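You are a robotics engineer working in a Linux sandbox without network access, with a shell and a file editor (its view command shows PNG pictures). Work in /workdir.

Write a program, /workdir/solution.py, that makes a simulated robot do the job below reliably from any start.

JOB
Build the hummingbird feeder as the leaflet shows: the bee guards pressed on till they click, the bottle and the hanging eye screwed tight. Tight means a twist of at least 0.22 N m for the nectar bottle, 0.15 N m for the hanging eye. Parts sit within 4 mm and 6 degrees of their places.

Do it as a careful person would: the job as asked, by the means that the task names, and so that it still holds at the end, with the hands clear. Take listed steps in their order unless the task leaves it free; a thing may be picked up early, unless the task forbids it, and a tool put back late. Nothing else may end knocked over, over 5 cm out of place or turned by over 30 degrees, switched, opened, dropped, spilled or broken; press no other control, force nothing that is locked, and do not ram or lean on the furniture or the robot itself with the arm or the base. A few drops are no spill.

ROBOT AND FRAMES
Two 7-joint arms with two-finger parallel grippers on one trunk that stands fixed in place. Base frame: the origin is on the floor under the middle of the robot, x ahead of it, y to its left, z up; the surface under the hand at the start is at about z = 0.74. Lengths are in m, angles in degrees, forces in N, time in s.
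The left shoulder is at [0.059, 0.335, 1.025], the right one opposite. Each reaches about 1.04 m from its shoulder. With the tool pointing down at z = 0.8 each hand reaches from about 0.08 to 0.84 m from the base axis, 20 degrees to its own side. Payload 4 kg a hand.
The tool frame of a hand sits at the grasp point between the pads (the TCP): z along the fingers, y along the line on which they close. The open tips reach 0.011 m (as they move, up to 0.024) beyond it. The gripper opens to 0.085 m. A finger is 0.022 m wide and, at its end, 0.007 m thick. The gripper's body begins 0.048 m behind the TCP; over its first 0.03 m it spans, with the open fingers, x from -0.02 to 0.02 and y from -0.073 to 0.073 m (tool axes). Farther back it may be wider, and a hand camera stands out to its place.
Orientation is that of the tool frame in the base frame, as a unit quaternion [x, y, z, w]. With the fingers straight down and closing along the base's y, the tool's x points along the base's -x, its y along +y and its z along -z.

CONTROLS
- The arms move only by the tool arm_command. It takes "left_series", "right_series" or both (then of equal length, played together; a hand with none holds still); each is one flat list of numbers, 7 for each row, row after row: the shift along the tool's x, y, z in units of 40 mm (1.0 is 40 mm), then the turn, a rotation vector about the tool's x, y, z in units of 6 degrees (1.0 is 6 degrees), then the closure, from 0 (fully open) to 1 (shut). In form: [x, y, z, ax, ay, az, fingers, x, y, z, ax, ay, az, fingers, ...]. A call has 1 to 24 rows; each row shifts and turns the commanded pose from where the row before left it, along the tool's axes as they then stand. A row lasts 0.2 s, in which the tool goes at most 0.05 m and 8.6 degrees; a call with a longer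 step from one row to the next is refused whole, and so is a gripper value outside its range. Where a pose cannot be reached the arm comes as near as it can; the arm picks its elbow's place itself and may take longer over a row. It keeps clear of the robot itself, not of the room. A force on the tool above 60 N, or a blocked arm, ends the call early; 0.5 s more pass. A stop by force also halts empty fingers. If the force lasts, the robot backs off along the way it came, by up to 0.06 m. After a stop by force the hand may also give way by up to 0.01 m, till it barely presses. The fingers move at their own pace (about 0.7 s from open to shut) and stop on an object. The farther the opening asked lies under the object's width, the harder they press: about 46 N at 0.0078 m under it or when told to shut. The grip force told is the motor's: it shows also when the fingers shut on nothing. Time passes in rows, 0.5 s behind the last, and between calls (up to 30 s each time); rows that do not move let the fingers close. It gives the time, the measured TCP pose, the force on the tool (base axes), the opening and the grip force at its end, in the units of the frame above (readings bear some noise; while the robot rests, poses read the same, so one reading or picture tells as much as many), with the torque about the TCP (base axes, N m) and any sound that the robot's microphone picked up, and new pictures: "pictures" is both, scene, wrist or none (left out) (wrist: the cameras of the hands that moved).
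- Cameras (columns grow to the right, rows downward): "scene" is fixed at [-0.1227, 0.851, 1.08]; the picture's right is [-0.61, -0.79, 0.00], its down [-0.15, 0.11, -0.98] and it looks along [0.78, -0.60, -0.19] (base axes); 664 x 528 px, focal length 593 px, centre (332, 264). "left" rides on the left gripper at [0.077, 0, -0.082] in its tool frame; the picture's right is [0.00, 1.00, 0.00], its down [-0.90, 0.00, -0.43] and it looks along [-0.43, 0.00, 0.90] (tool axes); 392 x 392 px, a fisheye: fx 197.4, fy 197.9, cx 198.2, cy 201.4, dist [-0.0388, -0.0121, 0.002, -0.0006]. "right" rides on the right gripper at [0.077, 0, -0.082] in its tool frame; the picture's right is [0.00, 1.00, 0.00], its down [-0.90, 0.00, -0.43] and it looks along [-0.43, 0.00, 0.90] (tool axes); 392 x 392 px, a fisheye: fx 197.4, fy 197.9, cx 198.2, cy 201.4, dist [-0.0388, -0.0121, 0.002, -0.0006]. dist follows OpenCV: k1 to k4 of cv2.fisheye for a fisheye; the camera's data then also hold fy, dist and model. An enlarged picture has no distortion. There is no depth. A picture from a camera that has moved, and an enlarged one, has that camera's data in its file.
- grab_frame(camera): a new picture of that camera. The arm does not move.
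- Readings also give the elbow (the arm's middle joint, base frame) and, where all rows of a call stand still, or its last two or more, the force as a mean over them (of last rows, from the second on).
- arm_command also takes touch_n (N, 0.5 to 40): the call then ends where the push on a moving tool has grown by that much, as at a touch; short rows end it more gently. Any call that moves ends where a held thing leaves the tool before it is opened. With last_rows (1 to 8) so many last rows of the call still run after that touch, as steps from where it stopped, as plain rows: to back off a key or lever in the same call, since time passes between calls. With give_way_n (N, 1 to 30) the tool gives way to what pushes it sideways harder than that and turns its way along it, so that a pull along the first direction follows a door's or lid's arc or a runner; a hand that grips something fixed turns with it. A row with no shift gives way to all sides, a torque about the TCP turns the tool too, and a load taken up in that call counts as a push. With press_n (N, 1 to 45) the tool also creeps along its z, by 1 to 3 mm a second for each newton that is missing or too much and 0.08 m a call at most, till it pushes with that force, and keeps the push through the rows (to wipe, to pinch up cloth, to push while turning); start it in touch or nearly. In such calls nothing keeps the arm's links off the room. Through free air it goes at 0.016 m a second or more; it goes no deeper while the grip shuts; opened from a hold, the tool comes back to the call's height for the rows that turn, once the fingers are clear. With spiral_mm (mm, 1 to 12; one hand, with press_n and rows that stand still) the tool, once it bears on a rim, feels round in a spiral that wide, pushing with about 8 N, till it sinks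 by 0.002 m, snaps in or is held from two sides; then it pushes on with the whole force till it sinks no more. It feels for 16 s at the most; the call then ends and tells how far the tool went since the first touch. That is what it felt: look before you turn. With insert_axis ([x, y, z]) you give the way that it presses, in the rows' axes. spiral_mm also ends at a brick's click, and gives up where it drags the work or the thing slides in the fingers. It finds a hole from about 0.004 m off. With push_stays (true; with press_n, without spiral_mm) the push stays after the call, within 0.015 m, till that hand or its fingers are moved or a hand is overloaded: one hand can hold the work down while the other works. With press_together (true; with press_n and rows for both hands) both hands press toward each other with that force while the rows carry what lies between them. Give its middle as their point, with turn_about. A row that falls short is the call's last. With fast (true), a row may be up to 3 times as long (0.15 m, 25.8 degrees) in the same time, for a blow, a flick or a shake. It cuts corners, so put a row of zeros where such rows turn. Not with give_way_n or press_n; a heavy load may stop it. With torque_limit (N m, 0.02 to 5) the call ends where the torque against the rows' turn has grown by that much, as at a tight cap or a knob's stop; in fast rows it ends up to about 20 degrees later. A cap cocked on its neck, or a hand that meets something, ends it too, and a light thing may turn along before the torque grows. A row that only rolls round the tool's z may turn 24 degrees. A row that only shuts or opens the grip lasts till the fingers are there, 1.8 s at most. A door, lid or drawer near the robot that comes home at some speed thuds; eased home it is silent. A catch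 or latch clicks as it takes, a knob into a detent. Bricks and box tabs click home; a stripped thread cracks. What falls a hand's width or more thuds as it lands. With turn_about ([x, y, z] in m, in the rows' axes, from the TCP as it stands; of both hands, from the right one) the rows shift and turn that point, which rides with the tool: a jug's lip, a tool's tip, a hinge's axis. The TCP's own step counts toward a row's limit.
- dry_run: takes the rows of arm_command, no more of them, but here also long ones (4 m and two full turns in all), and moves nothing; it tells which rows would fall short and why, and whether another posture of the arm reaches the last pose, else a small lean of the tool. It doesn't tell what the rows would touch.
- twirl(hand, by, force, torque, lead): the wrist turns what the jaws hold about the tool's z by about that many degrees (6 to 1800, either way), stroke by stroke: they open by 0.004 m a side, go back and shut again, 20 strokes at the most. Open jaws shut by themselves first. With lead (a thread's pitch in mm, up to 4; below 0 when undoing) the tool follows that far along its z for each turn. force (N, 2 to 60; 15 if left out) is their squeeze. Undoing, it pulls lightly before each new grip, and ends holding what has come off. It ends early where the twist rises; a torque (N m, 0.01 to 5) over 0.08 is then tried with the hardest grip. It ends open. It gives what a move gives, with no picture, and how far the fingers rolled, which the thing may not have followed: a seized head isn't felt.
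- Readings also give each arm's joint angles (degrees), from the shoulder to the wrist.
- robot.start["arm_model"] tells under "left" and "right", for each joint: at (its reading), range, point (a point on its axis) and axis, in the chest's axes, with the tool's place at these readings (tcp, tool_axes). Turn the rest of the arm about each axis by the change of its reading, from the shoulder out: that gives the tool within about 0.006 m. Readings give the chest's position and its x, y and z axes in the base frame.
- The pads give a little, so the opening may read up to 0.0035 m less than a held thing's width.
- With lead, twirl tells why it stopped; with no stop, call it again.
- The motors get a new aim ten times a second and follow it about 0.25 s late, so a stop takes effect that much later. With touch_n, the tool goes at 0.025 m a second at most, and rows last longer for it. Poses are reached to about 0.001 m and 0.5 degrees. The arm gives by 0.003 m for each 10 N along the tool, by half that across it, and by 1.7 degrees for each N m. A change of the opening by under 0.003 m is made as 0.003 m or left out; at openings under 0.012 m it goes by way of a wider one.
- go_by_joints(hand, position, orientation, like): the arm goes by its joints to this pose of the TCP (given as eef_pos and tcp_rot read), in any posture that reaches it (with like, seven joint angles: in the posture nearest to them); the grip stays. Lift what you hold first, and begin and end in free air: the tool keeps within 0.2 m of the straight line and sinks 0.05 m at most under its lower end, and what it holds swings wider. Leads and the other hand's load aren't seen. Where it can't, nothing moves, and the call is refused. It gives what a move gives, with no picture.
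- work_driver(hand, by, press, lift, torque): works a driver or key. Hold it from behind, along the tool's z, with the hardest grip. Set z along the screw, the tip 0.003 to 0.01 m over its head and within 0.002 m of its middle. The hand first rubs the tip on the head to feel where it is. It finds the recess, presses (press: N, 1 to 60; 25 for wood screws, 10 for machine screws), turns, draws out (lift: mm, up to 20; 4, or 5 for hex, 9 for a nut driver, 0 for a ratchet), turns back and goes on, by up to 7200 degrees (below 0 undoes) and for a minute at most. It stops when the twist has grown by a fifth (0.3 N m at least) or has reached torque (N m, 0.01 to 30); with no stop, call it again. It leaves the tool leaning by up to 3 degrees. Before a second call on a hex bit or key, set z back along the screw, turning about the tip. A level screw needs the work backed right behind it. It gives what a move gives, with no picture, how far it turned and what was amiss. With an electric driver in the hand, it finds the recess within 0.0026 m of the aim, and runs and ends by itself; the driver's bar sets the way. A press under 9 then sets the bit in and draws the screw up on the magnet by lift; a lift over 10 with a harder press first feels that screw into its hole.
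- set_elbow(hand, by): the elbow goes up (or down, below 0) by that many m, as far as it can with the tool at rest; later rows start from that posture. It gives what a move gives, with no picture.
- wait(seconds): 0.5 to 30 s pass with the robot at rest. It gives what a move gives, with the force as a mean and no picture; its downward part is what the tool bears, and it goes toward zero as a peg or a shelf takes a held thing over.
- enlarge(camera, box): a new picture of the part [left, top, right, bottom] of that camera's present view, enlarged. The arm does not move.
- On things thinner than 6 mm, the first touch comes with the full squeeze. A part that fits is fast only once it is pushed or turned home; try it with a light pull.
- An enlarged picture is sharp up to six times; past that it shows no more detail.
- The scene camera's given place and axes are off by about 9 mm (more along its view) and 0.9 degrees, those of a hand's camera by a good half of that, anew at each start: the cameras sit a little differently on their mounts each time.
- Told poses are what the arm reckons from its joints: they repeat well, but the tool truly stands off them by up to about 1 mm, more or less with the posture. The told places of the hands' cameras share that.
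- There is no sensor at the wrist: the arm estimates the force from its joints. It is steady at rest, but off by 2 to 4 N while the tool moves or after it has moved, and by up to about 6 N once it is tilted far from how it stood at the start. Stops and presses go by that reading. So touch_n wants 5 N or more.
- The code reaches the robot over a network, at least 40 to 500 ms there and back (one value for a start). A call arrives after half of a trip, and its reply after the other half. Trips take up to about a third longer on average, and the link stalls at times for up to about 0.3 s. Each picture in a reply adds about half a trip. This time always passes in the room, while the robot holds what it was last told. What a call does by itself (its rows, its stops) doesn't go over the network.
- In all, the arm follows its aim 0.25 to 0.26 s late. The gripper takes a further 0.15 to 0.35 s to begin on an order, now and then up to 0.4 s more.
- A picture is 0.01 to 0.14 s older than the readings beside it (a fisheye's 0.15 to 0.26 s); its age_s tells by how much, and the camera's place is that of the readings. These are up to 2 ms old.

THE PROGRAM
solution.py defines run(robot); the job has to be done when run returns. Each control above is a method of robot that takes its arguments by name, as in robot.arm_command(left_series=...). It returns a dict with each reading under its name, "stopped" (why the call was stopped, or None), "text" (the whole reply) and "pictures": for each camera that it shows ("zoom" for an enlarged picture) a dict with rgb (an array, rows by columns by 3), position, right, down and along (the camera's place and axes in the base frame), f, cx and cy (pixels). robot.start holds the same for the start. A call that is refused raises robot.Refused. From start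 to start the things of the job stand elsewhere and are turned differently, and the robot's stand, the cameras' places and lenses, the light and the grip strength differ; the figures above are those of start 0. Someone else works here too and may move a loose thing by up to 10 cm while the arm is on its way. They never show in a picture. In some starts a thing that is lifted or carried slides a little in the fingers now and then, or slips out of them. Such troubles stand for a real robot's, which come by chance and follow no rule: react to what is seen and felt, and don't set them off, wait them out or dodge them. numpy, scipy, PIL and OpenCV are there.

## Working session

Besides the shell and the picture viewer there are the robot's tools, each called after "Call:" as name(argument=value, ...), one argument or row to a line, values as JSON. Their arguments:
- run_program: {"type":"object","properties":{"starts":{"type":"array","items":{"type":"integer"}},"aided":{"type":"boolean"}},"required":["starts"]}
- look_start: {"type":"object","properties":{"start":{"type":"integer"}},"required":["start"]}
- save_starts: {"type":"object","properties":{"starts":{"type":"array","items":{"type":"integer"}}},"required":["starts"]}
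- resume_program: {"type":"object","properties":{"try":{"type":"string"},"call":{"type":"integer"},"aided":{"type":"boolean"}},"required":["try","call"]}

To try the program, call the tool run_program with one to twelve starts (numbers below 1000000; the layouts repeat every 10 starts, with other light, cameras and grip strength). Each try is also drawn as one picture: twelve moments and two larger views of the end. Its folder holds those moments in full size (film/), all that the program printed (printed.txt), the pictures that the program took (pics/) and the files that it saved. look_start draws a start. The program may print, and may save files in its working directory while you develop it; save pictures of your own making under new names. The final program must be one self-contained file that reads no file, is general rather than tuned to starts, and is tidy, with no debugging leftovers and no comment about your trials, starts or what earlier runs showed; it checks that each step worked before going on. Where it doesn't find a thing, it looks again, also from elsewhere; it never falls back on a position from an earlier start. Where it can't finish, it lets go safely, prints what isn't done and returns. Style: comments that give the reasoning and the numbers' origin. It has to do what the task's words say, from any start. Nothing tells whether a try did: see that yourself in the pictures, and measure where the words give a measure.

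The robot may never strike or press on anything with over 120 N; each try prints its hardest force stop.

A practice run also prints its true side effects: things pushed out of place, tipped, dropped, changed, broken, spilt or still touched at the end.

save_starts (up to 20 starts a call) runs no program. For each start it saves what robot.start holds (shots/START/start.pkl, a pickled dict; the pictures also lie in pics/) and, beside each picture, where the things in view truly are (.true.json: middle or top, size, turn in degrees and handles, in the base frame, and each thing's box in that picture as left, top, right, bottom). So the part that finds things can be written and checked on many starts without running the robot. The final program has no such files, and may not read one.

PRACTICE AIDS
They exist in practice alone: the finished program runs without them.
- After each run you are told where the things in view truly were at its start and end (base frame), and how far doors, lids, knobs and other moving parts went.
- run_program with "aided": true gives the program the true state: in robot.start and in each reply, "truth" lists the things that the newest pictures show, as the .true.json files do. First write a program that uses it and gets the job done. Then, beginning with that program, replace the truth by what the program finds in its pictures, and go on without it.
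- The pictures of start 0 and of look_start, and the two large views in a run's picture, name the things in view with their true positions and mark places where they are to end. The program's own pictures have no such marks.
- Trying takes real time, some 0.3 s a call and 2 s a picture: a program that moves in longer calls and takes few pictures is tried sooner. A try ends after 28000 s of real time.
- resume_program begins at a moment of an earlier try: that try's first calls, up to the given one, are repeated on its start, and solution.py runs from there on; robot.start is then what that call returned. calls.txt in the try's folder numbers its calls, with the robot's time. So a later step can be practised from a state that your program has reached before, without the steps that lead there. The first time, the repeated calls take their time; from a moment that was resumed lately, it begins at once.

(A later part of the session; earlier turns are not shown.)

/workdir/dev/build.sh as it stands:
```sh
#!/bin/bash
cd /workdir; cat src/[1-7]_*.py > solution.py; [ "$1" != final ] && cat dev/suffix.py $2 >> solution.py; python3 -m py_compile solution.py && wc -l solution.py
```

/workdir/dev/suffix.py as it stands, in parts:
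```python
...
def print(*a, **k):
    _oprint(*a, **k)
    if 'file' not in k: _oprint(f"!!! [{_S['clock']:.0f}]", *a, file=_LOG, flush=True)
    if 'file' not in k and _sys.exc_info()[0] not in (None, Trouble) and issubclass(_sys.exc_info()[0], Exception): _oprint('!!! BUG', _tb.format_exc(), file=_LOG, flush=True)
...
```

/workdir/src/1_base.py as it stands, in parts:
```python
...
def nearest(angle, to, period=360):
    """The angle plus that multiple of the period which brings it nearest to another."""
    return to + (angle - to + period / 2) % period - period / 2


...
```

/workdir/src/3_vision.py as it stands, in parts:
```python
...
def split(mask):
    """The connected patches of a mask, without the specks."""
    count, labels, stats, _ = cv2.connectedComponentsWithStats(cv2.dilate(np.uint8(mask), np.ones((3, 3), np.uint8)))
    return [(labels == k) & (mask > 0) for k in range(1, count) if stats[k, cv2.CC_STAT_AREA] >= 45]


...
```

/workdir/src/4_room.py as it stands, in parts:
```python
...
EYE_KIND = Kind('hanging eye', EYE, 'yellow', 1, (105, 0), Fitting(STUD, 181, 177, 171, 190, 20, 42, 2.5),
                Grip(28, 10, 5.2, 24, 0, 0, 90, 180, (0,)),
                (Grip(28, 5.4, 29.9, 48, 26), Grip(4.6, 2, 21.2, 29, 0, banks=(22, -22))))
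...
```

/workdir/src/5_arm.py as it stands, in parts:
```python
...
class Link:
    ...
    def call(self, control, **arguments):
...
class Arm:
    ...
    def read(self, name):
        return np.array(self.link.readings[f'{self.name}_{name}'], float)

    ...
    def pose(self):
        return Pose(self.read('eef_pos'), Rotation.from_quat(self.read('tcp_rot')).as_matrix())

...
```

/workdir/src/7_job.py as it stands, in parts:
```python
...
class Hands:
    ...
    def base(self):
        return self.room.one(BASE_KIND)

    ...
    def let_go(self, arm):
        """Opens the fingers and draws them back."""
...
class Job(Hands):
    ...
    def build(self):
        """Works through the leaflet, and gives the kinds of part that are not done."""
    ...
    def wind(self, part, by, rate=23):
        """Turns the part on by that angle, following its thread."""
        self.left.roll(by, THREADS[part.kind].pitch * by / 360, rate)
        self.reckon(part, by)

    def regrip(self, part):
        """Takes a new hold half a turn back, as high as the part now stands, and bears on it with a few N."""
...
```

View /workdir/runs/029_start158/film.png

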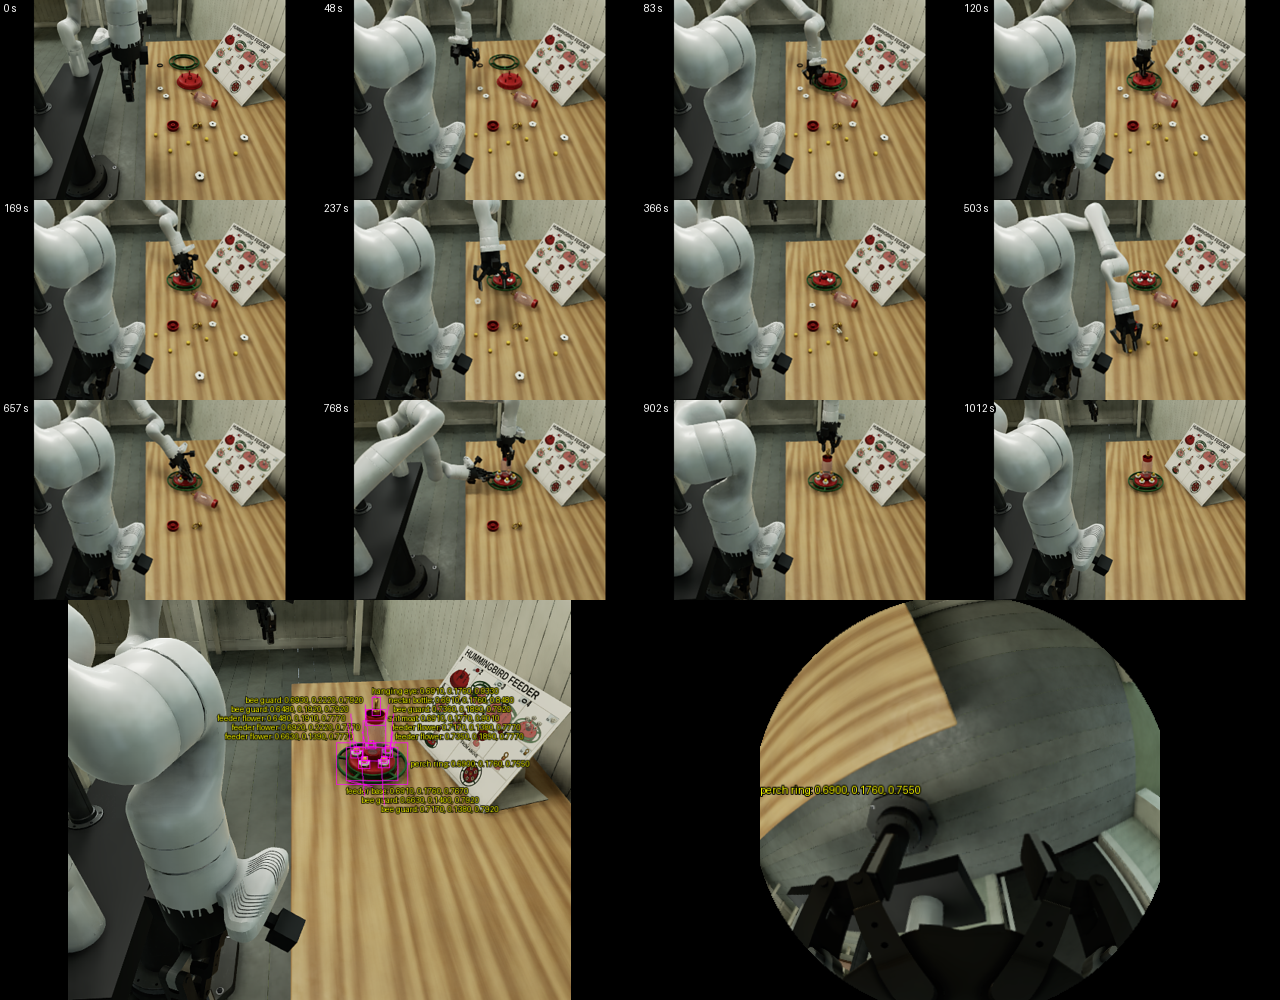

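```bash
cd /workdir; cat dev/tight.py; awk '/=== fit_eye/{f=1} f' runs/029_start155/log.txt | grep -n "hold_feeder\|tighten\|let_go\|CROWN\|run_down>wind" | tail -34 | sed -E 's/fit_eye>screw_on>//' | cut -c1-230
```

```text
import re,sys,glob,numpy as np
for d in sorted(glob.glob(f'runs/{sys.argv[1]}_start*')):
    L=open(d+'/log.txt').read().split('\n');cur=None
    def g(l,k): return np.array([float(x) for x in re.search(r' '+k+r'=([-0-9.,]+)',l).group(1).split(',')])
    for l in L:
        if 'hold_feeder>close>grip' in l and ' r ' in l and 'oF=' in l:
            rp,rF,rT=g(l,'p')/1e3,g(l,'F'),g(l,'T');l0=(g(l,'oF'),g(l,'oT'));cur=[];kind='eye' if 'fit_eye' in l else 'bot'
        elif cur is not None and 'tighten' in l and '>roll' in l and 'regrip' not in l:
            p=g(l,'p')/1e3;dF=g(l,'oF')-rF;h=-(g(l,'oT')-rT)[2]-np.cross(rp-p,dF)[2]
            cur.append((g(l,'yaw')[0],g(l,'T')[2],h,np.hypot(*(g(l,'F')-l0[0])[:2]),g(l,'F')[2],p[2]*1e3))
        elif cur and 'let_go>grip' in l:
            a=np.array(cur);print(d[-2:],kind,'Tz0',l0[1][2],'after',g(l,'T')[2],'deg',round(((a[0,0]-a[-1,0])%360)),'dz %.1f'%(a[-1,5]-a[0,5]),'Fz %.0f'%a[-1,4])
            print('   T ',' '.join(f'{x*100:3.0f}' for x in a[:,1]));print('   H ',' '.join(f'{x*100:3.0f}' for x in a[:,2]))
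            if kind=='bot':print('   F ',' '.join(f'{x:3.0f}' for x in a[:,3]))
            cur=None
77:#587 [807] step>run_down>wind>roll l n=7 p=694.6,279.3,954.2 yaw=-86 tilt=0.0 F=-0.3,0.5,6.7 T=-0.24,-0.28,0.25 w=5.9 gf=39 q=-12,59,-58,45,47,92,62  
78:#588 [808] step>run_down>wind>roll l n=2 p=694.6,279.3,954.1 yaw=-125 tilt=-0.1 F=-0.5,-0.6,6.2 T=-0.10,-0.26,0.23 w=5.9 gf=39 q=-13,61,-64,44,52,94,98  
83:#593 [818] step>run_down>wind>roll l n=7 p=694.4,278.6,953.3 yaw=-86 tilt=0.0 F=0.2,-0.5,6.2 T=-0.22,-0.11,0.14 w=5.9 gf=39 q=-12,59,-58,45,47,92,62  
84:#594 [820] step>run_down>wind>roll l n=2 p=694.1,278.9,953.2 yaw=-125 tilt=0.0 F=-0.5,-1.2,5.1 T=-0.16,0.17,0.30 w=5.9 gf=39 q=-13,61,-64,44,52,94,99  
89:#599 [831] step>run_down>wind>roll l n=7 p=694.2,279.0,952.6 yaw=-86 tilt=0.1 F=0.7,-0.7,4.1 T=-0.19,-0.16,0.10 w=5.9 gf=39 q=-12,59,-58,45,47,92,62  
90:#600 [832] step>run_down>wind>roll l n=2 p=694.3,278.9,952.2 yaw=-124 tilt=-0.1 F=0.1,1.1,6.0 T=-0.56,0.14,0.14 w=5.9 gf=39 q=-13,61,-64,44,52,94,98  
95:#605 [841] step>run_down>wind>roll l n=2 p=694.3,279.5,951.5 yaw=18 tilt=0.0 F=-0.1,-0.9,5.3 T=-0.12,0.03,0.26 w=5.9 gf=38 q=14,51,26,46,-20,86,-13  
97:#607 [844] step>run_down>wind>roll l n=6 p=694.3,279.4,951.4 yaw=-12 tilt=-0.0 F=-0.8,-0.9,5.0 T=-0.36,-0.09,0.08 w=5.9 gf=39 q=12,51,20,46,-15,85,14  
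99:#609 [846] step>run_down>wind>roll l n=6 p=694.3,279.4,951.3 yaw=-41 tilt=0.0 F=-1.0,0.3,4.0 T=-0.13,0.06,0.33 w=5.9 gf=38 q=9,50,14,46,-10,84,42  
101:#611 [848] step>run_down>wind>roll l n=6 p=694.2,279.7,951.3 yaw=-71 tilt=-0.1 F=0.0,0.1,5.6 T=-0.27,-0.17,0.18 w=5.9 gf=39 q=7,50,7,46,-5,84,70  
108:#619 [864] step>hold_feeder>close>travel>go>glide r n=23 p=639.9,225.6,845.1 yaw=44 tilt=79.9 F=-1.4,0.5,1.8 T=-0.21,0.07,-0.16 w=77.5 gf=0 q=11,88,-62,91,5,-56,62 | oF=-1.0,-0.8,3.7 oT=-0.14,-0.39,0.11 ow=5.9  
109:#620 [868] step>hold_feeder>close>feel r n=15 p=691.7,276.4,834.6 yaw=44 tilt=79.9 F=-2.2,0.1,0.9 T=-0.09,-0.16,-0.18 w=77.5 gf=0 q=17,91,-62,74,5,-45,62 | oF=-1.0,-0.4,3.6 oT=-0.15,-0.36,0.10 ow=5.9  
110:#621 [870] step>hold_feeder>close>grip r n=1 p=691.6,276.7,834.6 yaw=44 tilt=80.3 F=-2.8,2.9,1.8 T=-0.07,-0.07,0.00 w=57.8 gf=40 q=16,91,-62,74,6,-45,61 | oF=-0.2,-0.5,3.7 oT=-0.21,-0.35,-0.01 ow=5.9  
111:#622 [871] step>tighten>wind>roll l n=1 p=694.7,279.0,951.9 yaw=107 tilt=0.0 F=1.1,-1.4,3.6 T=-0.28,-0.21,0.23 w=5.9 gf=39 q=22,56,54,47,-42,91,-93 | oF=-2.9,3.1,1.8 oT=-0.20,-0.02,-0.23 ow=57.8  
112:#623 [872] step>tighten>wind>roll l n=1 p=694.6,278.7,952.2 yaw=106 tilt=-0.0 F=2.0,-1.5,3.5 T=-0.24,-0.12,0.31 w=5.9 gf=39 q=22,56,54,48,-42,91,-91 | oF=-3.5,2.7,1.9 oT=-0.13,0.00,-0.30 ow=57.8  
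113:#624 [873] step>tighten>wind>roll l n=1 p=694.6,278.7,952.2 yaw=105 tilt=-0.0 F=2.2,-1.7,3.1 T=-0.19,-0.10,0.29 w=5.9 gf=39 q=22,56,54,48,-42,91,-91 | oF=-3.8,2.5,1.9 oT=-0.16,-0.02,-0.33 ow=57.8  
114:#625 [874] step>tighten>wind>roll l n=1 p=694.6,278.7,952.2 yaw=105 tilt=-0.0 F=2.2,-1.6,3.3 T=-0.17,-0.09,0.22 w=5.9 gf=39 q=22,56,54,48,-42,91,-90 | oF=-3.6,2.5,2.0 oT=-0.10,-0.02,-0.25 ow=57.8  
115:#626 [874] step>tighten>wind>roll l n=1 p=694.7,278.6,952.1 yaw=104 tilt=-0.0 F=1.8,-1.5,3.1 T=-0.29,-0.15,0.35 w=5.9 gf=39 q=22,56,54,47,-42,91,-90 | oF=-3.8,2.2,1.8 oT=-0.06,-0.07,-0.30 ow=57.8  
116:#627 [876] step>tighten>wind>roll l n=1 p=694.7,278.6,952.1 yaw=104 tilt=-0.0 F=2.1,-1.2,2.9 T=-0.23,-0.07,0.36 w=5.9 gf=39 q=22,56,54,47,-42,91,-90 | oF=-3.9,2.3,1.9 oT=-0.16,-0.01,-0.30 ow=57.8  
117:#628 [876] step>tighten>wind>roll l n=1 p=694.6,278.7,952.2 yaw=103 tilt=-0.0 F=1.7,-1.9,3.7 T=0.00,-0.04,0.44 w=5.9 gf=39 q=22,56,54,47,-42,91,-89 | oF=-4.1,1.9,1.6 oT=-0.11,-0.02,-0.30 ow=57.8  
118:#629 [877] step>tighten>wind>roll l n=1 p=694.6,278.6,952.1 yaw=103 tilt=-0.1 F=2.1,-0.9,3.2 T=-0.14,-0.11,0.49 w=5.9 gf=38 q=22,56,54,47,-42,91,-88 | oF=-3.6,2.5,2.1 oT=-0.15,-0.08,-0.40 ow=57.8  
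119:#630 [878] step>tighten>wind>roll l n=1 p=694.6,278.6,952.1 yaw=102 tilt=-0.0 F=2.0,-1.2,3.2 T=-0.04,-0.06,0.45 w=5.9 gf=39 q=22,56,54,47,-42,91,-88 | oF=-3.9,2.3,1.8 oT=-0.18,-0.01,-0.38 ow=57.8  
120:#631 [879] step>tighten>wind>roll l n=1 p=694.6,278.8,952.1 yaw=103 tilt=-0.1 F=1.8,-0.7,3.4 T=-0.13,-0.08,0.21 w=5.9 gf=39 q=22,56,54,48,-42,91,-89 | oF=-3.3,2.6,2.1 oT=-0.16,0.00,-0.12 ow=57.8  
121:#632 [880] step>tighten>wind>roll l n=1 p=694.6,278.9,952.1 yaw=104 tilt=0.0 F=1.6,-0.2,4.0 T=-0.26,-0.13,0.20 w=5.9 gf=39 q=22,56,54,48,-42,91,-90 | oF=-3.1,3.0,2.0 oT=-0.26,-0.04,0.07 ow=57.8  
122:#633 [881] step>tighten>wind>roll l n=1 p=694.8,278.9,952.1 yaw=106 tilt=-0.1 F=1.7,-1.0,3.6 T=-0.05,-0.17,0.15 w=5.9 gf=39 q=22,56,54,47,-42,91,-91 | oF=-3.4,2.7,1.8 oT=-0.27,-0.03,0.05 ow=57.8  
123:#634 [882] step>tighten>wind>roll l n=1 p=694.8,278.8,952.1 yaw=107 tilt=-0.0 F=1.5,-0.6,3.8 T=-0.32,-0.03,0.20 w=5.9 gf=39 q=22,56,54,47,-42,91,-93 | oF=-3.4,2.6,1.8 oT=-0.25,0.02,0.09 ow=57.8  
124:#635 [883] step>let_go>relax l n=1 p=694.9,278.5,952.1 yaw=107 tilt=-0.0 F=0.8,-0.8,2.6 T=-0.24,-0.15,0.28 w=5.9 gf=39 q=22,56,54,47,-42,91,-92 | oF=-3.5,2.0,1.8 oT=-0.27,-0.03,0.02 ow=57.8  
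125:#636 [884] step>let_go>grip l n=1 p=694.3,279.2,950.3 yaw=107 tilt=0.1 F=-0.4,0.1,0.9 T=-0.31,-0.29,0.27 w=41.9 gf=0 q=22,56,54,47,-42,91,-93 | oF=-1.8,-0.3,1.5 oT=-0.11,0.04,-0.08 ow=57.8  
126:#637 [886] step>let_go>glide l n=2 p=695.0,279.3,991.4 yaw=107 tilt=-0.0 F=0.5,0.7,0.7 T=-0.31,-0.09,0.17 w=41.9 gf=0 q=20,54,54,41,-41,97,-95 | oF=-1.5,0.4,1.4 oT=-0.13,-0.05,-0.13 ow=57.8  
127:#638 [887] step>let_go>relax r n=1 p=692.9,275.8,834.7 yaw=44 tilt=80.1 F=-1.9,0.4,0.1 T=-0.21,-0.05,-0.10 w=57.8 gf=40 q=16,91,-62,74,6,-45,61  
128:#639 [889] step>let_go>grip r n=1 p=693.1,275.8,835.2 yaw=44 tilt=80.2 F=-1.7,0.6,2.0 T=-0.15,0.00,-0.17 w=78.5 gf=0 q=16,91,-62,74,6,-45,61  
129:#640 [891] step>let_go>glide r n=3 p=641.3,225.3,846.8 yaw=44 tilt=80.1 F=-2.6,0.5,1.5 T=-0.13,-0.07,-0.25 w=78.5 gf=0 q=10,88,-62,91,6,-56,63  
131:   fit@642 check CROWN s=0.66 n=178 c=696.3,279.2,937.1 lean=0 yaw=-164.5 moved=-1.0,1.3,0.0
132:   fit@643 axes CROWN s=0.71 n=150 c=696.3,279.3,937.1 lean=0 yaw=-164.4 moved=-1.0,1.5,0.0
```

```bash
cd /workdir; grep -rl -i "crack" runs/*/log.txt runs/*/printed.txt 2>/dev/null | head; cat > dev/tight2.py <<'E'
import re,sys,glob,numpy as np
def g(l,k): return np.array([float(x) for x in re.search(r' '+k+r'=([-0-9.,]+)',l).group(1).split(',')])
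def series(pattern):
  for f in sorted(glob.glob(f'runs/{pattern}_start*/log.txt')):
    cur=None
    for l in open(f):
        if 'hold_feeder>close>grip' in l and ' r ' in l and 'oF=' in l:
            rp,rF,rT=g(l,'p')/1e3,g(l,'F'),g(l,'T');l0=(g(l,'oF'),g(l,'oT'));cur=[];kind='eye' if 'fit_eye' in l else 'bot'
        elif cur is not None and 'tighten' in l and '>roll' in l and 'regrip' not in l and 'oF=' in l:
            p=g(l,'p')/1e3;dF=g(l,'oF')-rF;h=-(g(l,'oT')-rT)[2]-np.cross(rp-p,dF)[2]
            cur.append((g(l,'yaw')[0],g(l,'T')[2],h,np.hypot(*(g(l,'F')-l0[0])[:2]),g(l,'F')[2],p[2]*1e3))
        elif cur and 'let_go>grip' in l:
            a=np.array(cur);a[:,0]=-np.degrees(np.unwrap(np.radians(a[:,0]),period=np.pi));a[:,0]-=a[0,0]
            yield f.split('/')[1],kind,a,l0[1][2],g(l,'T')[2]
            cur=None
if __name__=='__main__':
  for want in ('eye','bot'):
    for name,kind,a,t0,t1 in series(sys.argv[1]):
        if kind!=want: continue
        k=len(a)-1
        while k>0 and a[k,0]<a[k-1,0]: k-=1
        up,dn=a[:k+1],a[k+1:]
        print(name[:3],name[9:],kind,f'deg={up[-1,0]:3.0f} T0={t0:5.2f} first={up[:3,1].mean():.2f} peakT={up[-4:,1].mean():.2f} peakH={up[-4:,2].mean():.2f} free={t1:5.2f} back',' '.join(f'{x[1]*100:.0f}/{x[2]*100:.0f}' for x in dn))
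E
python3 dev/tight2.py '02[3-9]'
```

```text
023 100 eye deg= 10 T0= 0.21 first=0.34 peakT=0.44 peakH=0.33 free= 0.21 back 21/3 1/-15
023 94 eye deg= 32 T0= 0.00 first=0.07 peakT=0.65 peakH=0.14 free= 0.13 back 35/13 5/-25
023 99 eye deg=  9 T0= 0.00 first=0.28 peakT=0.42 peakH=0.40 free= 0.17 back 7/21
025 121 eye deg=  6 T0= 0.21 first=0.38 peakT=0.46 peakH=0.30 free= 0.16 back -5/7
025 122 eye deg= 13 T0=-0.10 first=0.18 peakT=0.42 peakH=0.57 free= 0.00 back 10/52
025 123 eye deg= 21 T0=-0.03 first=0.28 peakT=0.43 peakH=0.71 free=-0.09 back 19/49 -10/20
025 124 eye deg= 12 T0= 0.02 first=0.30 peakT=0.42 peakH=0.38 free=-0.03 back -10/13
025 126 eye deg= 28 T0= 0.01 first=0.23 peakT=0.42 peakH=0.92 free=-0.10 back 12/73
025 127 eye deg= 18 T0= 0.07 first=0.20 peakT=0.38 peakH=0.22 free= 0.01 back -11/-17
025 128 eye deg= 17 T0= 0.01 first=0.19 peakT=0.35 peakH=0.65 free=-0.04 back 
025 129 eye deg= 15 T0= 0.03 first=0.26 peakT=0.38 peakH=0.34 free=-0.01 back -4/1
028 130 eye deg= 18 T0=-0.07 first=0.06 peakT=0.34 peakH=0.59 free=-0.07 back 
028 131 eye deg=  3 T0= 0.25 first=0.42 peakT=0.43 peakH=0.33 free= 0.18 back 17/15 3/18
028 132 eye deg= 26 T0=-0.30 first=-0.02 peakT=0.45 peakH=0.61 free=-0.25 back -9/21
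028 133 eye deg= 10 T0= 0.03 first=0.20 peakT=0.33 peakH=0.48 free= 0.15 back 
028 134 eye deg= 23 T0= 0.10 first=0.27 peakT=0.63 peakH=0.18 free= 0.08 back 34/2 3/-36
028 135 eye deg= 14 T0=-0.09 first=0.22 peakT=0.42 peakH=0.30 free= 0.09 back 23/13 -8/-28
028 136 eye deg= 23 T0= 0.04 first=0.25 peakT=0.48 peakH=0.23 free= 0.06 back -6/-21
028 137 eye deg= 14 T0= 0.08 first=0.21 peakT=0.43 peakH=0.32 free= 0.04 back -1/-5
028 138 eye deg= 19 T0= 0.03 first=0.15 peakT=0.36 peakH=0.27 free=-0.05 back 
028 139 eye deg= 14 T0=-0.05 first=0.14 peakT=0.42 peakH=0.43 free=-0.11 back 11/31
028 140 eye deg= 24 T0= 0.01 first=0.18 peakT=0.42 peakH=0.40 free=-0.09 back 9/9
028 145 eye deg= 36 T0= 0.02 first=0.10 peakT=0.51 peakH=0.32 free=-0.24 back 25/12 -12/4
029 150 eye deg= 18 T0= 0.09 first=0.20 peakT=0.44 peakH=0.32 free=-0.02 back 15/11 -10/-24
029 151 eye deg= 35 T0= 0.07 first=0.16 peakT=0.60 peakH=0.34 free=-0.03 back 25/8 3/6
029 152 eye deg= 19 T0= 0.05 first=0.21 peakT=0.42 peakH=0.32 free=-0.04 back 16/13 -13/-9
029 153 eye deg= 15 T0= 0.12 first=0.16 peakT=0.34 peakH=0.30 free=-0.05 back 
029 154 eye deg= 23 T0= 0.14 first=0.23 peakT=0.42 peakH=0.39 free=-0.04 back 5/5
029 155 eye deg=  5 T0=-0.01 first=0.28 peakT=0.43 peakH=0.35 free= 0.27 back 21/12 20/-7 15/-5 20/-9
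029 156 eye deg= 19 T0= 0.02 first=0.24 peakT=0.33 peakH=0.26 free=-0.13 back 
029 157 eye deg= 31 T0= 0.06 first=0.21 peakT=0.55 peakH=0.32 free= 0.00 back 22/9 -5/-24
029 158 eye deg= 16 T0=-0.05 first=0.11 peakT=0.43 peakH=0.40 free=-0.07 back 7/-3
029 159 eye deg= 24 T0=-0.05 first=0.10 peakT=0.43 peakH=0.50 free=-0.10 back 12/39
023 100 bot deg= 17 T0= 0.04 first=0.35 peakT=0.45 peakH=0.03 free= 0.04 back 14/-4
023 92 bot deg= 13 T0= 0.05 first=0.27 peakT=0.42 peakH=0.46 free=-0.05 back 2/73
023 94 bot deg=  9 T0= 0.09 first=0.39 peakT=0.43 peakH=0.48 free=-0.11 back 12/70
023 98 bot deg= 26 T0=-0.02 first=0.17 peakT=0.42 peakH=0.10 free=-0.12 back 7/1
023 99 bot deg= 11 T0= 0.03 first=0.37 peakT=0.47 peakH=0.38 free= 0.23 back -4/12
025 121 bot deg= 15 T0= 0.07 first=0.44 peakT=0.65 peakH=0.08 free= 0.06 back 29/28 15/9 21/-9 -1/-33
025 122 bot deg= 15 T0=-0.07 first=0.31 peakT=0.47 peakH=0.01 free=-0.13 back 3/50
025 123 bot deg=  9 T0= 0.06 first=0.43 peakT=0.46 peakH=0.37 free=-0.05 back 0/30
025 124 bot deg=  9 T0= 0.13 first=0.44 peakT=0.43 peakH=0.71 free= 0.08 back 9/47
025 126 bot deg= 12 T0=-0.01 first=0.29 peakT=0.46 peakH=0.32 free=-0.06 back 24/9 5/-10
025 127 bot deg= 20 T0=-0.17 first=0.20 peakT=0.46 peakH=0.11 free=-0.11 back 8/24
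025 128 bot deg= 16 T0=-0.01 first=0.28 peakT=0.42 peakH=0.17 free=-0.28 back 8/50
025 129 bot deg= 16 T0= 0.04 first=0.31 peakT=0.48 peakH=0.17 free= 0.01 back 5/47
028 130 bot deg= 16 T0= 0.05 first=0.28 peakT=0.47 peakH=0.51 free=-0.18 back 6/42
028 131 bot deg= 14 T0= 0.17 first=0.41 peakT=0.58 peakH=0.22 free= 0.09 back 22/32 25/23 6/30
028 132 bot deg= 26 T0=-0.05 first=0.22 peakT=0.43 peakH=0.36 free=-0.17 back 26/74 3/75
028 133 bot deg= 15 T0=-0.03 first=0.41 peakT=0.47 peakH=0.31 free= 0.11 back 17/49 9/67
028 134 bot deg= 19 T0= 0.01 first=0.34 peakT=0.60 peakH=0.11 free= 0.06 back 21/22 12/4
028 135 bot deg= 13 T0= 0.16 first=0.48 peakT=0.62 peakH=-0.02 free=-0.03 back 6/-26
028 136 bot deg= 11 T0= 0.14 first=0.37 peakT=0.47 peakH=0.32 free= 0.02 back 15/34 10/25
028 137 bot deg= 11 T0= 0.09 first=0.35 peakT=0.46 peakH=0.38 free= 0.09 back 12/32
028 138 bot deg= 19 T0= 0.00 first=0.34 peakT=0.51 peakH=0.30 free=-0.05 back 11/54
028 139 bot deg= 20 T0=-0.03 first=0.27 peakT=0.45 peakH=0.21 free= 0.01 back 15/15 7/31
028 140 bot deg= 22 T0= 0.05 first=0.26 peakT=0.46 peakH=0.16 free=-0.11 back 2/22
028 145 bot deg= 22 T0=-0.04 first=0.22 peakT=0.43 peakH=0.32 free=-0.15 back 19/63 -9/66
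029 150 bot deg= 15 T0= 0.02 first=0.22 peakT=0.44 peakH=0.46 free=-0.19 back 16/18 -3/22
029 151 bot deg= 16 T0=-0.09 first=0.29 peakT=0.48 peakH=0.09 free= 0.04 back 17/11 13/40
029 152 bot deg= 17 T0=-0.03 first=0.33 peakT=0.50 peakH=0.21 free= 0.05 back 8/23
029 153 bot deg= 14 T0=-0.13 first=0.26 peakT=0.43 peakH=0.17 free= 0.09 back 4/33
029 154 bot deg= 19 T0=-0.01 first=0.28 peakT=0.44 peakH=0.77 free=-0.14 back 11/82
029 155 bot deg= 14 T0= 0.10 first=0.50 peakT=0.69 peakH=0.27 free= 0.21 back 21/10 26/-2 17/8 13/-12
029 156 bot deg= 18 T0=-0.14 first=0.29 peakT=0.50 peakH=0.19 free=-0.10 back -6/-1
029 157 bot deg= 22 T0=-0.06 first=0.22 peakT=0.49 peakH=-0.05 free=-0.03 back 5/0
029 158 bot deg= 17 T0= 0.12 first=0.40 peakT=0.53 peakH=0.33 free=-0.02 back 12/43
029 159 bot deg= 25 T0=-0.09 first=0.26 peakT=0.42 peakH=0.12 free= 0.00 back 13/55
```

```bash
cd /workdir; cat dev/mkres.py; cat dev/b_res2.py; ls runs/029_start155/state_*eye* runs/029_start155/state_*bottle* runs/028_start131/state_*eye* runs/028_start131/state_*bottle*
```

```text
"""mkres.py body.py run:start:n ... : solution.py that restores the saved state (first at or after call n) that matches and runs body(job)."""
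import sys,glob,base64,zlib,subprocess,re
import pickle,numpy as np
body=sys.argv[1]
AM={h:{k:np.array(v).tolist() for k,v in m.items()} for h,m in pickle.load(open(sorted(glob.glob('/workdir/shots/*/start.pkl'))[0],'rb'))['arm_model'].items() if h in ('left','right')}
blobs=[]
for a in sys.argv[2:]:
    run,start,n=a.split(':')
    f=[f for f in sorted(glob.glob(f'/workdir/runs/{run}_start{start}/state_*.pkl')) if int(f.split('state_')[1][:4])>=int(n)][0]
    n=int(f.split('state_')[1][:4])
    clock=float(re.search(rf'after call {n} at (\d+) s',open(f'/workdir/runs/{run}_start{start}/log.txt').read()).group(1))
    blobs.append((clock,base64.b64encode(zlib.compress(open(f,'rb').read())).decode()))
    print(f'try {run}_start{start} call {n} clock {clock}')
open('/tmp/extra.py','w').write(f'''
import base64 as _b64, zlib as _zl
def _resume(robot):
    class Proxy:
        def __getattr__(s, k): return getattr(robot, k)
    px = Proxy(); px.start = dict(robot.wait(seconds=0.5)); px.start['arm_model'] = {AM!r}
    ALL = [(c, _pickle.loads(_zl.decompress(_b64.b64decode(b)))) for c, b in {blobs!r}]
    S = min(ALL, key=lambda e: sum(np.linalg.norm(e[1]['arms'][h][2][0] - px.start[h + '_eef_pos']) for h in ('left', 'right')) + 1e-5 * abs(e[0] - px.start['clock']))[1]
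    px.start['pictures'] = {{n: robot.grab_frame(camera=n)['pictures'][n] for n in ('left', 'right')}}
    j = Job(px); R = j.room; K = {{k.name: k for k in KINDS}}; P = lambda x: None if x is None else Pose(*x)
    R.parts = [Part(K[n], P(p), sh, P(se), w, d) for n, p, sh, se, w, d in S['parts']]
    sh = R.wood.shape
    R.wood, R.paper = (np.unpackbits(S[k])[:sh[0] * sh[1]].reshape(sh) > 0 for k in ('wood', 'paper'))
    class V:
        smooth = np.zeros((4, 4, 3))
        def project(s, p): return np.zeros(p.shape[:-1] + (2,))
        def sees(s, p): return np.zeros(p.shape[:-1], bool)
        def tint(s, c): return np.zeros((4, 4))
    R.chart(V())
    for a in (j.left, j.right): a.mount, a.asked, a.goal = S['arms'][a.name][0], S['arms'][a.name][1], P(S['arms'][a.name][2])
    for a in (j.left, j.right): a.gains = (list(S['arms'][a.name]) + [np.ones(3)])[3]
    j.plan.doubt, j.plan.home = S.get('doubt', 1), S.get('home')
    _S['n'] = 3
    return j
{open(body).read()}
def run(robot):
    try:
        body(_resume(robot))
    except Exception:
        _say(_tb.format_exc()); raise
    finally:
        _REC.flush()
''')
subprocess.run(['/workdir/dev/build.sh','x','/tmp/extra.py'])
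class _Stop(BaseException): pass
def body(job):
    R = job.room
    order = [RING_KIND, GASKET_KIND, FLOWER_KIND, GUARD_KIND, BOTTLE_KIND, MOAT_KIND, EYE_KIND]
    names = ['fit_ring', 'fit_gasket', 'fit_flower', 'fit_guard', 'fit_bottle', 'fit_moat', 'fit_eye']
    k = next(i for i, kind in enumerate(order) if R.wants(kind))
    job.mishap = job.base.middle
    job.plan.doubt = min(job.plan.doubt, 1)
    def stop(): raise _Stop
    for n in names[k + 1:]: setattr(job, n, stop)
    try:
        print('undone', [x.name for x in job.build()])
    except _Stop:
        print('KIND DONE')
runs/028_start131/state_0339_fit_bottle.pkl
runs/028_start131/state_0468_fit_eye.pkl
runs/029_start155/state_0398_fit_bottle.pkl
runs/029_start155/state_0507_fit_eye.pkl
```

```bash
cd /workdir; cat > dev/b_tq.py <<'E'
class _Stop(BaseException): pass
def body(job):
    def tighten(part):
        arm, holder = job.left, job.right
        eye = part.kind is EYE_KIND
        def borne(): return -holder.read('torque')[2] - np.cross(holder.pose.p - arm.pose.p, holder.read('wrist_force'))[2]
        def rd(tag):
            T, H = [], []
            for _ in range(3):
                job.link.call('wait', seconds=0.5); T.append(arm.read('torque')[2]); H.append(borne())
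            print(f'{tag} w={part.wound - w0:.1f} T={np.mean(T):.2f} H={np.mean(H):.2f} lag={nearest(arm.pose.yaw - arm.goal.yaw, 0):.2f} open={arm.opening * 1e3:.1f} {job.link.sounds}')
            return np.mean(T)
        w0 = part.wound; job.link.sounds = ''
        rd('zero')
        plan = [2] * 3 + [-1.5] * 6 + [3] * 8 + [-1.5] * 6 + [4] * 26 if eye else [4] * 5 + [-4] * 5 + [5] * 22
        for by in plan:
            if arm.wrist > 140: job.regrip(part)
            job.wind(part, by)
            if rd('+' if by > 0 else '-') > 1.5 or 'crack' in job.link.sounds: break
        for _ in range(3):
            job.wind(part, -2); rd('-')
        job.let_go(arm); rd('free'); job.let_go(holder); rd('free')
        raise _Stop
    job.tighten = tighten
    job.mishap = job.base.middle
    try: job.build()
    except _Stop: pass
E
python3 dev/mkres.py dev/b_tq.py 029:155:507 029:155:398 028:131:468 028:131:339
```

```text
2490 solution.py
try 029_start155 call 507 clock 652.0
try 029_start155 call 398 clock 482.0
try 028_start131 call 468 clock 559.0
try 028_start131 call 339 clock 368.0
```

Call:
resume_program(
  try="029_start155",
  call=507,
)

```text
start 155: the program ran to its end; ended at 1121 s after 338 calls; force stops 0; side effects: none; picture: runs/030_start155/film.png
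truly, at the start (base frame, m): feeder base middle [0.686, 0.282, 0.767], turned -66.0 degrees; perch ring middle [0.702, 0.534, 0.747], turned -28.0 degrees; gasket middle [0.533, 0.35, 0.743], turned -172.0 degrees; feeder flower middle [0.537, 0.187, 0.747], turned -174.0 degrees; feeder flower middle [0.505, 0.28, 0.747], turned 6.0 degrees; feeder flower middle [0.569, -0.253, 0.747], turned -72.0 degrees; feeder flower middle [0.684, -0.283, 0.747], turned -26.0 degrees; feeder flower middle [0.574, 0.073, 0.747], turned -89.0 degrees; ant moat middle [0.543, -0.153, 0.75], turned 108.0 degrees; bee guard middle [0.798, 0.122, 0.747], turned 131.0 degrees; bee guard middle [0.601, -0.093, 0.747], turned 39.0 degrees; bee guard middle [0.674, -0.015, 0.747], turned 41.0 degrees; bee guard middle [0.725, -0.126, 0.747], turned 147.0 degrees; bee guard middle [0.508, -0.299, 0.747], turned -51.0 degrees; nectar bottle middle [0.693, 0.093, 0.769], turned -33.0 degrees; hanging eye middle [0.831, -0.112, 0.748], turned 10.0 degrees
truly, at the end (base frame, m): feeder base middle [0.696, 0.278, 0.767], turned -124.0 degrees; perch ring middle [0.696, 0.278, 0.755], turned -53.0 degrees; gasket middle [0.696, 0.279, 0.773], turned 127.0 degrees; feeder flower middle [0.658, 0.303, 0.777], turned 165.0 degrees; feeder flower middle [0.742, 0.28, 0.777], turned 19.0 degrees; feeder flower middle [0.708, 0.323, 0.777], turned -124.0 degrees; feeder flower middle [0.66, 0.25, 0.777], turned 20.0 degrees; feeder flower middle [0.713, 0.236, 0.777], turned -124.0 degrees; ant moat middle [0.697, 0.278, 0.901], turned 91.0 degrees; bee guard middle [0.66, 0.25, 0.792], turned 101.0 degrees; bee guard middle [0.742, 0.28, 0.792], turned -31.0 degrees; bee guard middle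 [0.712, 0.235, 0.792], turned -29.0 degrees; bee guard middle [0.709, 0.323, 0.792], turned 121.0 degrees; bee guard middle [0.658, 0.304, 0.792], turned -47.0 degrees; nectar bottle middle [0.696, 0.278, 0.848], turned 54.0 degrees; hanging eye middle [0.697, 0.279, 0.933], turned -159.0 degrees
zero w=0.0 T=0.23 H=0.25 lag=-0.00 open=5.9 
+ w=2.0 T=0.17 H=0.20 lag=0.12 open=5.9 
+ w=4.0 T=0.33 H=0.31 lag=0.42 open=5.9 
+ w=6.0 T=0.17 H=0.19 lag=0.30 open=5.9 
- w=4.5 T=0.15 H=0.08 lag=-0.39 open=5.9 
- w=3.0 T=0.02 H=-0.00 lag=-0.17 open=5.9 
- w=1.5 T=-0.01 H=-0.08 lag=0.03 open=5.9 
- w=0.0 T=0.15 H=-0.01 lag=-0.16 open=5.9 
- w=-1.5 T=-0.04 H=-0.05 lag=-0.29 open=5.9 
- w=-3.0 T=0.02 H=0.00 lag=-0.14 open=5.9 
+ w=0.0 T=0.27 H=0.17 lag=0.32 open=5.9 
+ w=3.0 T=0.31 H=0.21 lag=0.06 open=5.9 
+ w=6.0 T=0.35 H=0.22 lag=0.47 open=5.9 
+ w=9.0 T=0.46 H=0.33 lag=0.06 open=5.9 
+ w=12.0 T=0.60 H=0.39 lag=0.22 open=5.9 
+ w=15.0 T=0.47 H=0.39 lag=0.63 open=5.9 
+ w=18.0 T=0.42 H=0.35 lag=0.47 open=5.9 
+ w=21.0 T=0.43 H=0.45 lag=0.38 open=5.9 
- w=19.5 T=0.19 H=0.21 lag=-0.22 open=5.9 
- w=18.0 T=-0.04 H=-0.03 lag=-0.34 open=5.9 
- w=16.5 T=-0.06 H=-0.06 lag=-0.55 open=5.9 
- w=15.0 T=-0.07 H=-0.03 lag=-0.27 open=5.9 
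- w=13.5 T=0.06 H=-0.05 lag=-0.47 open=5.9 
- w=12.0 T=-0.13 H=-0.03 lag=-0.43 open=5.9 
+ w=16.0 T=0.31 H=0.41 lag=0.41 open=5.9 
+ w=20.0 T=0.43 H=0.47 lag=0.60 open=5.9 
+ w=24.0 T=0.40 H=0.47 lag=0.62 open=5.9 
+ w=28.0 T=0.44 H=0.56 lag=0.63 open=5.9 
+ w=32.0 T=0.39 H=0.63 lag=0.69 open=5.9 
+ w=36.0 T=0.67 H=0.73 lag=0.75 open=6.3 
+ w=40.0 T=0.77 H=0.80 lag=1.19 open=6.3 
+ w=44.0 T=0.84 H=0.89 lag=1.18 open=6.3 
+ w=48.0 T=0.79 H=0.87 lag=1.39 open=6.9 
+ w=52.0 T=0.86 H=0.89 lag=1.39 open=6.9 
+ w=56.0 T=0.74 H=0.93 lag=1.59 open=7.6 
+ w=60.0 T=0.80 H=0.95 lag=1.44 open=8.3 
+ w=64.0 T=0.86 H=0.94 lag=1.42 open=8.9 
+ w=68.0 T=0.96 H=0.90 lag=1.54 open=9.6 
+ w=72.0 T=0.88 H=0.94 lag=1.70 open=9.9 
+ w=76.0 T=0.89 H=0.93 lag=1.41 open=10.9 
+ w=80.0 T=0.86 H=0.96 lag=1.41 open=11.2 
+ w=84.0 T=0.85 H=1.01 lag=1.54 open=11.6 
+ w=88.0 T=0.87 H=0.99 lag=1.36 open=12.5 
+ w=92.0 T=1.05 H=0.96 lag=1.33 open=12.9 
+ w=96.0 T=0.98 H=0.92 lag=1.30 open=13.5 
+ w=100.0 T=0.94 H=0.90 lag=1.28 open=13.9 
+ w=104.0 T=1.02 H=0.96 lag=1.15 open=14.5 
+ w=108.0 T=0.80 H=0.99 lag=1.14 open=14.9 
+ w=112.0 T=0.87 H=0.95 lag=1.36 open=15.2 
+ w=116.0 T=0.91 H=0.81 lag=1.10 open=14.9 
- w=114.0 T=0.84 H=0.73 lag=1.05 open=13.9 
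- w=112.0 T=0.76 H=0.71 lag=0.79 open=12.9 
- w=110.0 T=0.82 H=0.67 lag=0.74 open=11.9 
free w=110.0 T=0.09 H=0.11 lag=0.00 open=42.2 
free w=110.0 T=0.13 H=0.37 lag=0.00 open=42.2
```

Call:
resume_program(
  try="029_start155",
  call=398,
)

```text
start 155: the program ran to its end; ended at 762 s after 208 calls; force stops 0; side effects: none; picture: runs/031_start155/film.png
truly, at the start (base frame, m): feeder base middle [0.686, 0.282, 0.767], turned -66.0 degrees; perch ring middle [0.702, 0.534, 0.747], turned -28.0 degrees; gasket middle [0.533, 0.35, 0.743], turned -172.0 degrees; feeder flower middle [0.537, 0.187, 0.747], turned -174.0 degrees; feeder flower middle [0.505, 0.28, 0.747], turned 6.0 degrees; feeder flower middle [0.569, -0.253, 0.747], turned -72.0 degrees; feeder flower middle [0.684, -0.283, 0.747], turned -26.0 degrees; feeder flower middle [0.574, 0.073, 0.747], turned -89.0 degrees; ant moat middle [0.543, -0.153, 0.75], turned 108.0 degrees; bee guard middle [0.798, 0.122, 0.747], turned 131.0 degrees; bee guard middle [0.601, -0.093, 0.747], turned 39.0 degrees; bee guard middle [0.674, -0.015, 0.747], turned 41.0 degrees; bee guard middle [0.725, -0.126, 0.747], turned 147.0 degrees; bee guard middle [0.508, -0.299, 0.747], turned -51.0 degrees; nectar bottle middle [0.693, 0.093, 0.769], turned -33.0 degrees; hanging eye middle [0.831, -0.112, 0.748], turned 10.0 degrees
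truly, at the end (base frame, m): feeder base middle [0.727, 0.239, 0.767], turned -158.0 degrees; perch ring middle [0.726, 0.24, 0.755], turned -87.0 degrees; gasket middle [0.728, 0.24, 0.773], turned 85.0 degrees; feeder flower middle [0.71, 0.282, 0.777], turned 130.0 degrees; feeder flower middle [0.766, 0.215, 0.777], turned -15.0 degrees; feeder flower middle [0.762, 0.269, 0.777], turned -159.0 degrees; feeder flower middle [0.681, 0.237, 0.777], turned -15.0 degrees; feeder flower middle [0.716, 0.195, 0.777], turned -157.0 degrees; ant moat middle [0.543, -0.153, 0.75], turned 108.0 degrees; bee guard middle [0.682, 0.236, 0.792], turned 141.0 degrees; bee guard middle [0.766, 0.215, 0.792], turned -65.0 degrees; bee guard middle [0.716, 0.195, 0.792], turned -63.0 degrees; bee guard middle [0.763, 0.269, 0.792], turned 87.0 degrees; bee guard middle [0.71, 0.282, 0.792], turned -82.0 degrees; nectar bottle middle [0.727, 0.239, 0.848], turned 11.0 degrees; hanging eye middle [0.831, -0.112, 0.748], turned 10.0 degrees
zero w=0.0 T=0.19 H=0.67 lag=-0.07 open=57.8 
+ w=4.0 T=0.28 H=0.68 lag=0.17 open=57.8 
+ w=8.0 T=0.34 H=0.77 lag=0.23 open=57.8 
+ w=12.0 T=0.60 H=0.76 lag=0.35 open=57.8 
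+ w=16.0 T=0.83 H=0.81 lag=0.79 open=57.8 
+ w=20.0 T=0.62 H=0.78 lag=0.53 open=57.8 
- w=16.0 T=0.31 H=0.71 lag=0.28 open=57.8 
- w=12.0 T=0.38 H=0.68 lag=0.03 open=57.8 
- w=8.0 T=0.22 H=0.55 lag=-0.25 open=57.8 
- w=4.0 T=0.18 H=0.49 lag=-0.24 open=57.8 
- w=0.0 T=-0.06 H=0.27 lag=-0.16 open=57.8 
+ w=5.0 T=0.26 H=0.52 lag=0.35 open=57.8 
+ w=10.0 T=0.38 H=0.57 lag=0.26 open=57.8 
+ w=15.0 T=0.56 H=0.65 lag=0.62 open=57.8 
+ w=20.0 T=0.60 H=0.72 lag=0.78 open=57.8 
+ w=25.0 T=0.34 H=0.77 lag=0.76 open=57.8 
+ w=30.0 T=0.58 H=0.85 lag=0.64 open=57.8 
+ w=35.0 T=0.73 H=0.90 lag=0.55 open=57.8 
+ w=40.0 T=0.87 H=0.91 lag=0.87 open=57.8 
+ w=45.0 T=0.95 H=0.94 lag=0.84 open=57.8 
+ w=50.0 T=1.15 H=1.04 lag=0.61 open=57.8 
+ w=55.0 T=0.88 H=1.05 lag=0.53 open=57.8 
+ w=60.0 T=1.02 H=1.14 lag=0.88 open=57.8 
+ w=65.0 T=1.11 H=1.19 lag=0.91 open=57.8 
+ w=70.0 T=1.12 H=1.28 lag=0.84 open=57.8 
+ w=75.0 T=1.18 H=1.24 lag=0.78 open=57.8 
+ w=80.0 T=1.20 H=1.23 lag=0.64 open=57.8 
+ w=85.0 T=1.16 H=1.23 lag=0.82 open=57.8 
+ w=90.0 T=1.57 H=1.63 lag=1.57 open=57.8 
- w=88.0 T=0.93 H=1.14 lag=0.61 open=57.8 
- w=86.0 T=0.91 H=1.12 lag=0.45 open=57.8 
- w=84.0 T=0.91 H=1.06 lag=0.28 open=57.8 
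free w=84.0 T=0.23 H=0.17 lag=-0.00 open=71.6 
free w=84.0 T=0.20 H=0.54 lag=-0.00 open=71.6
```

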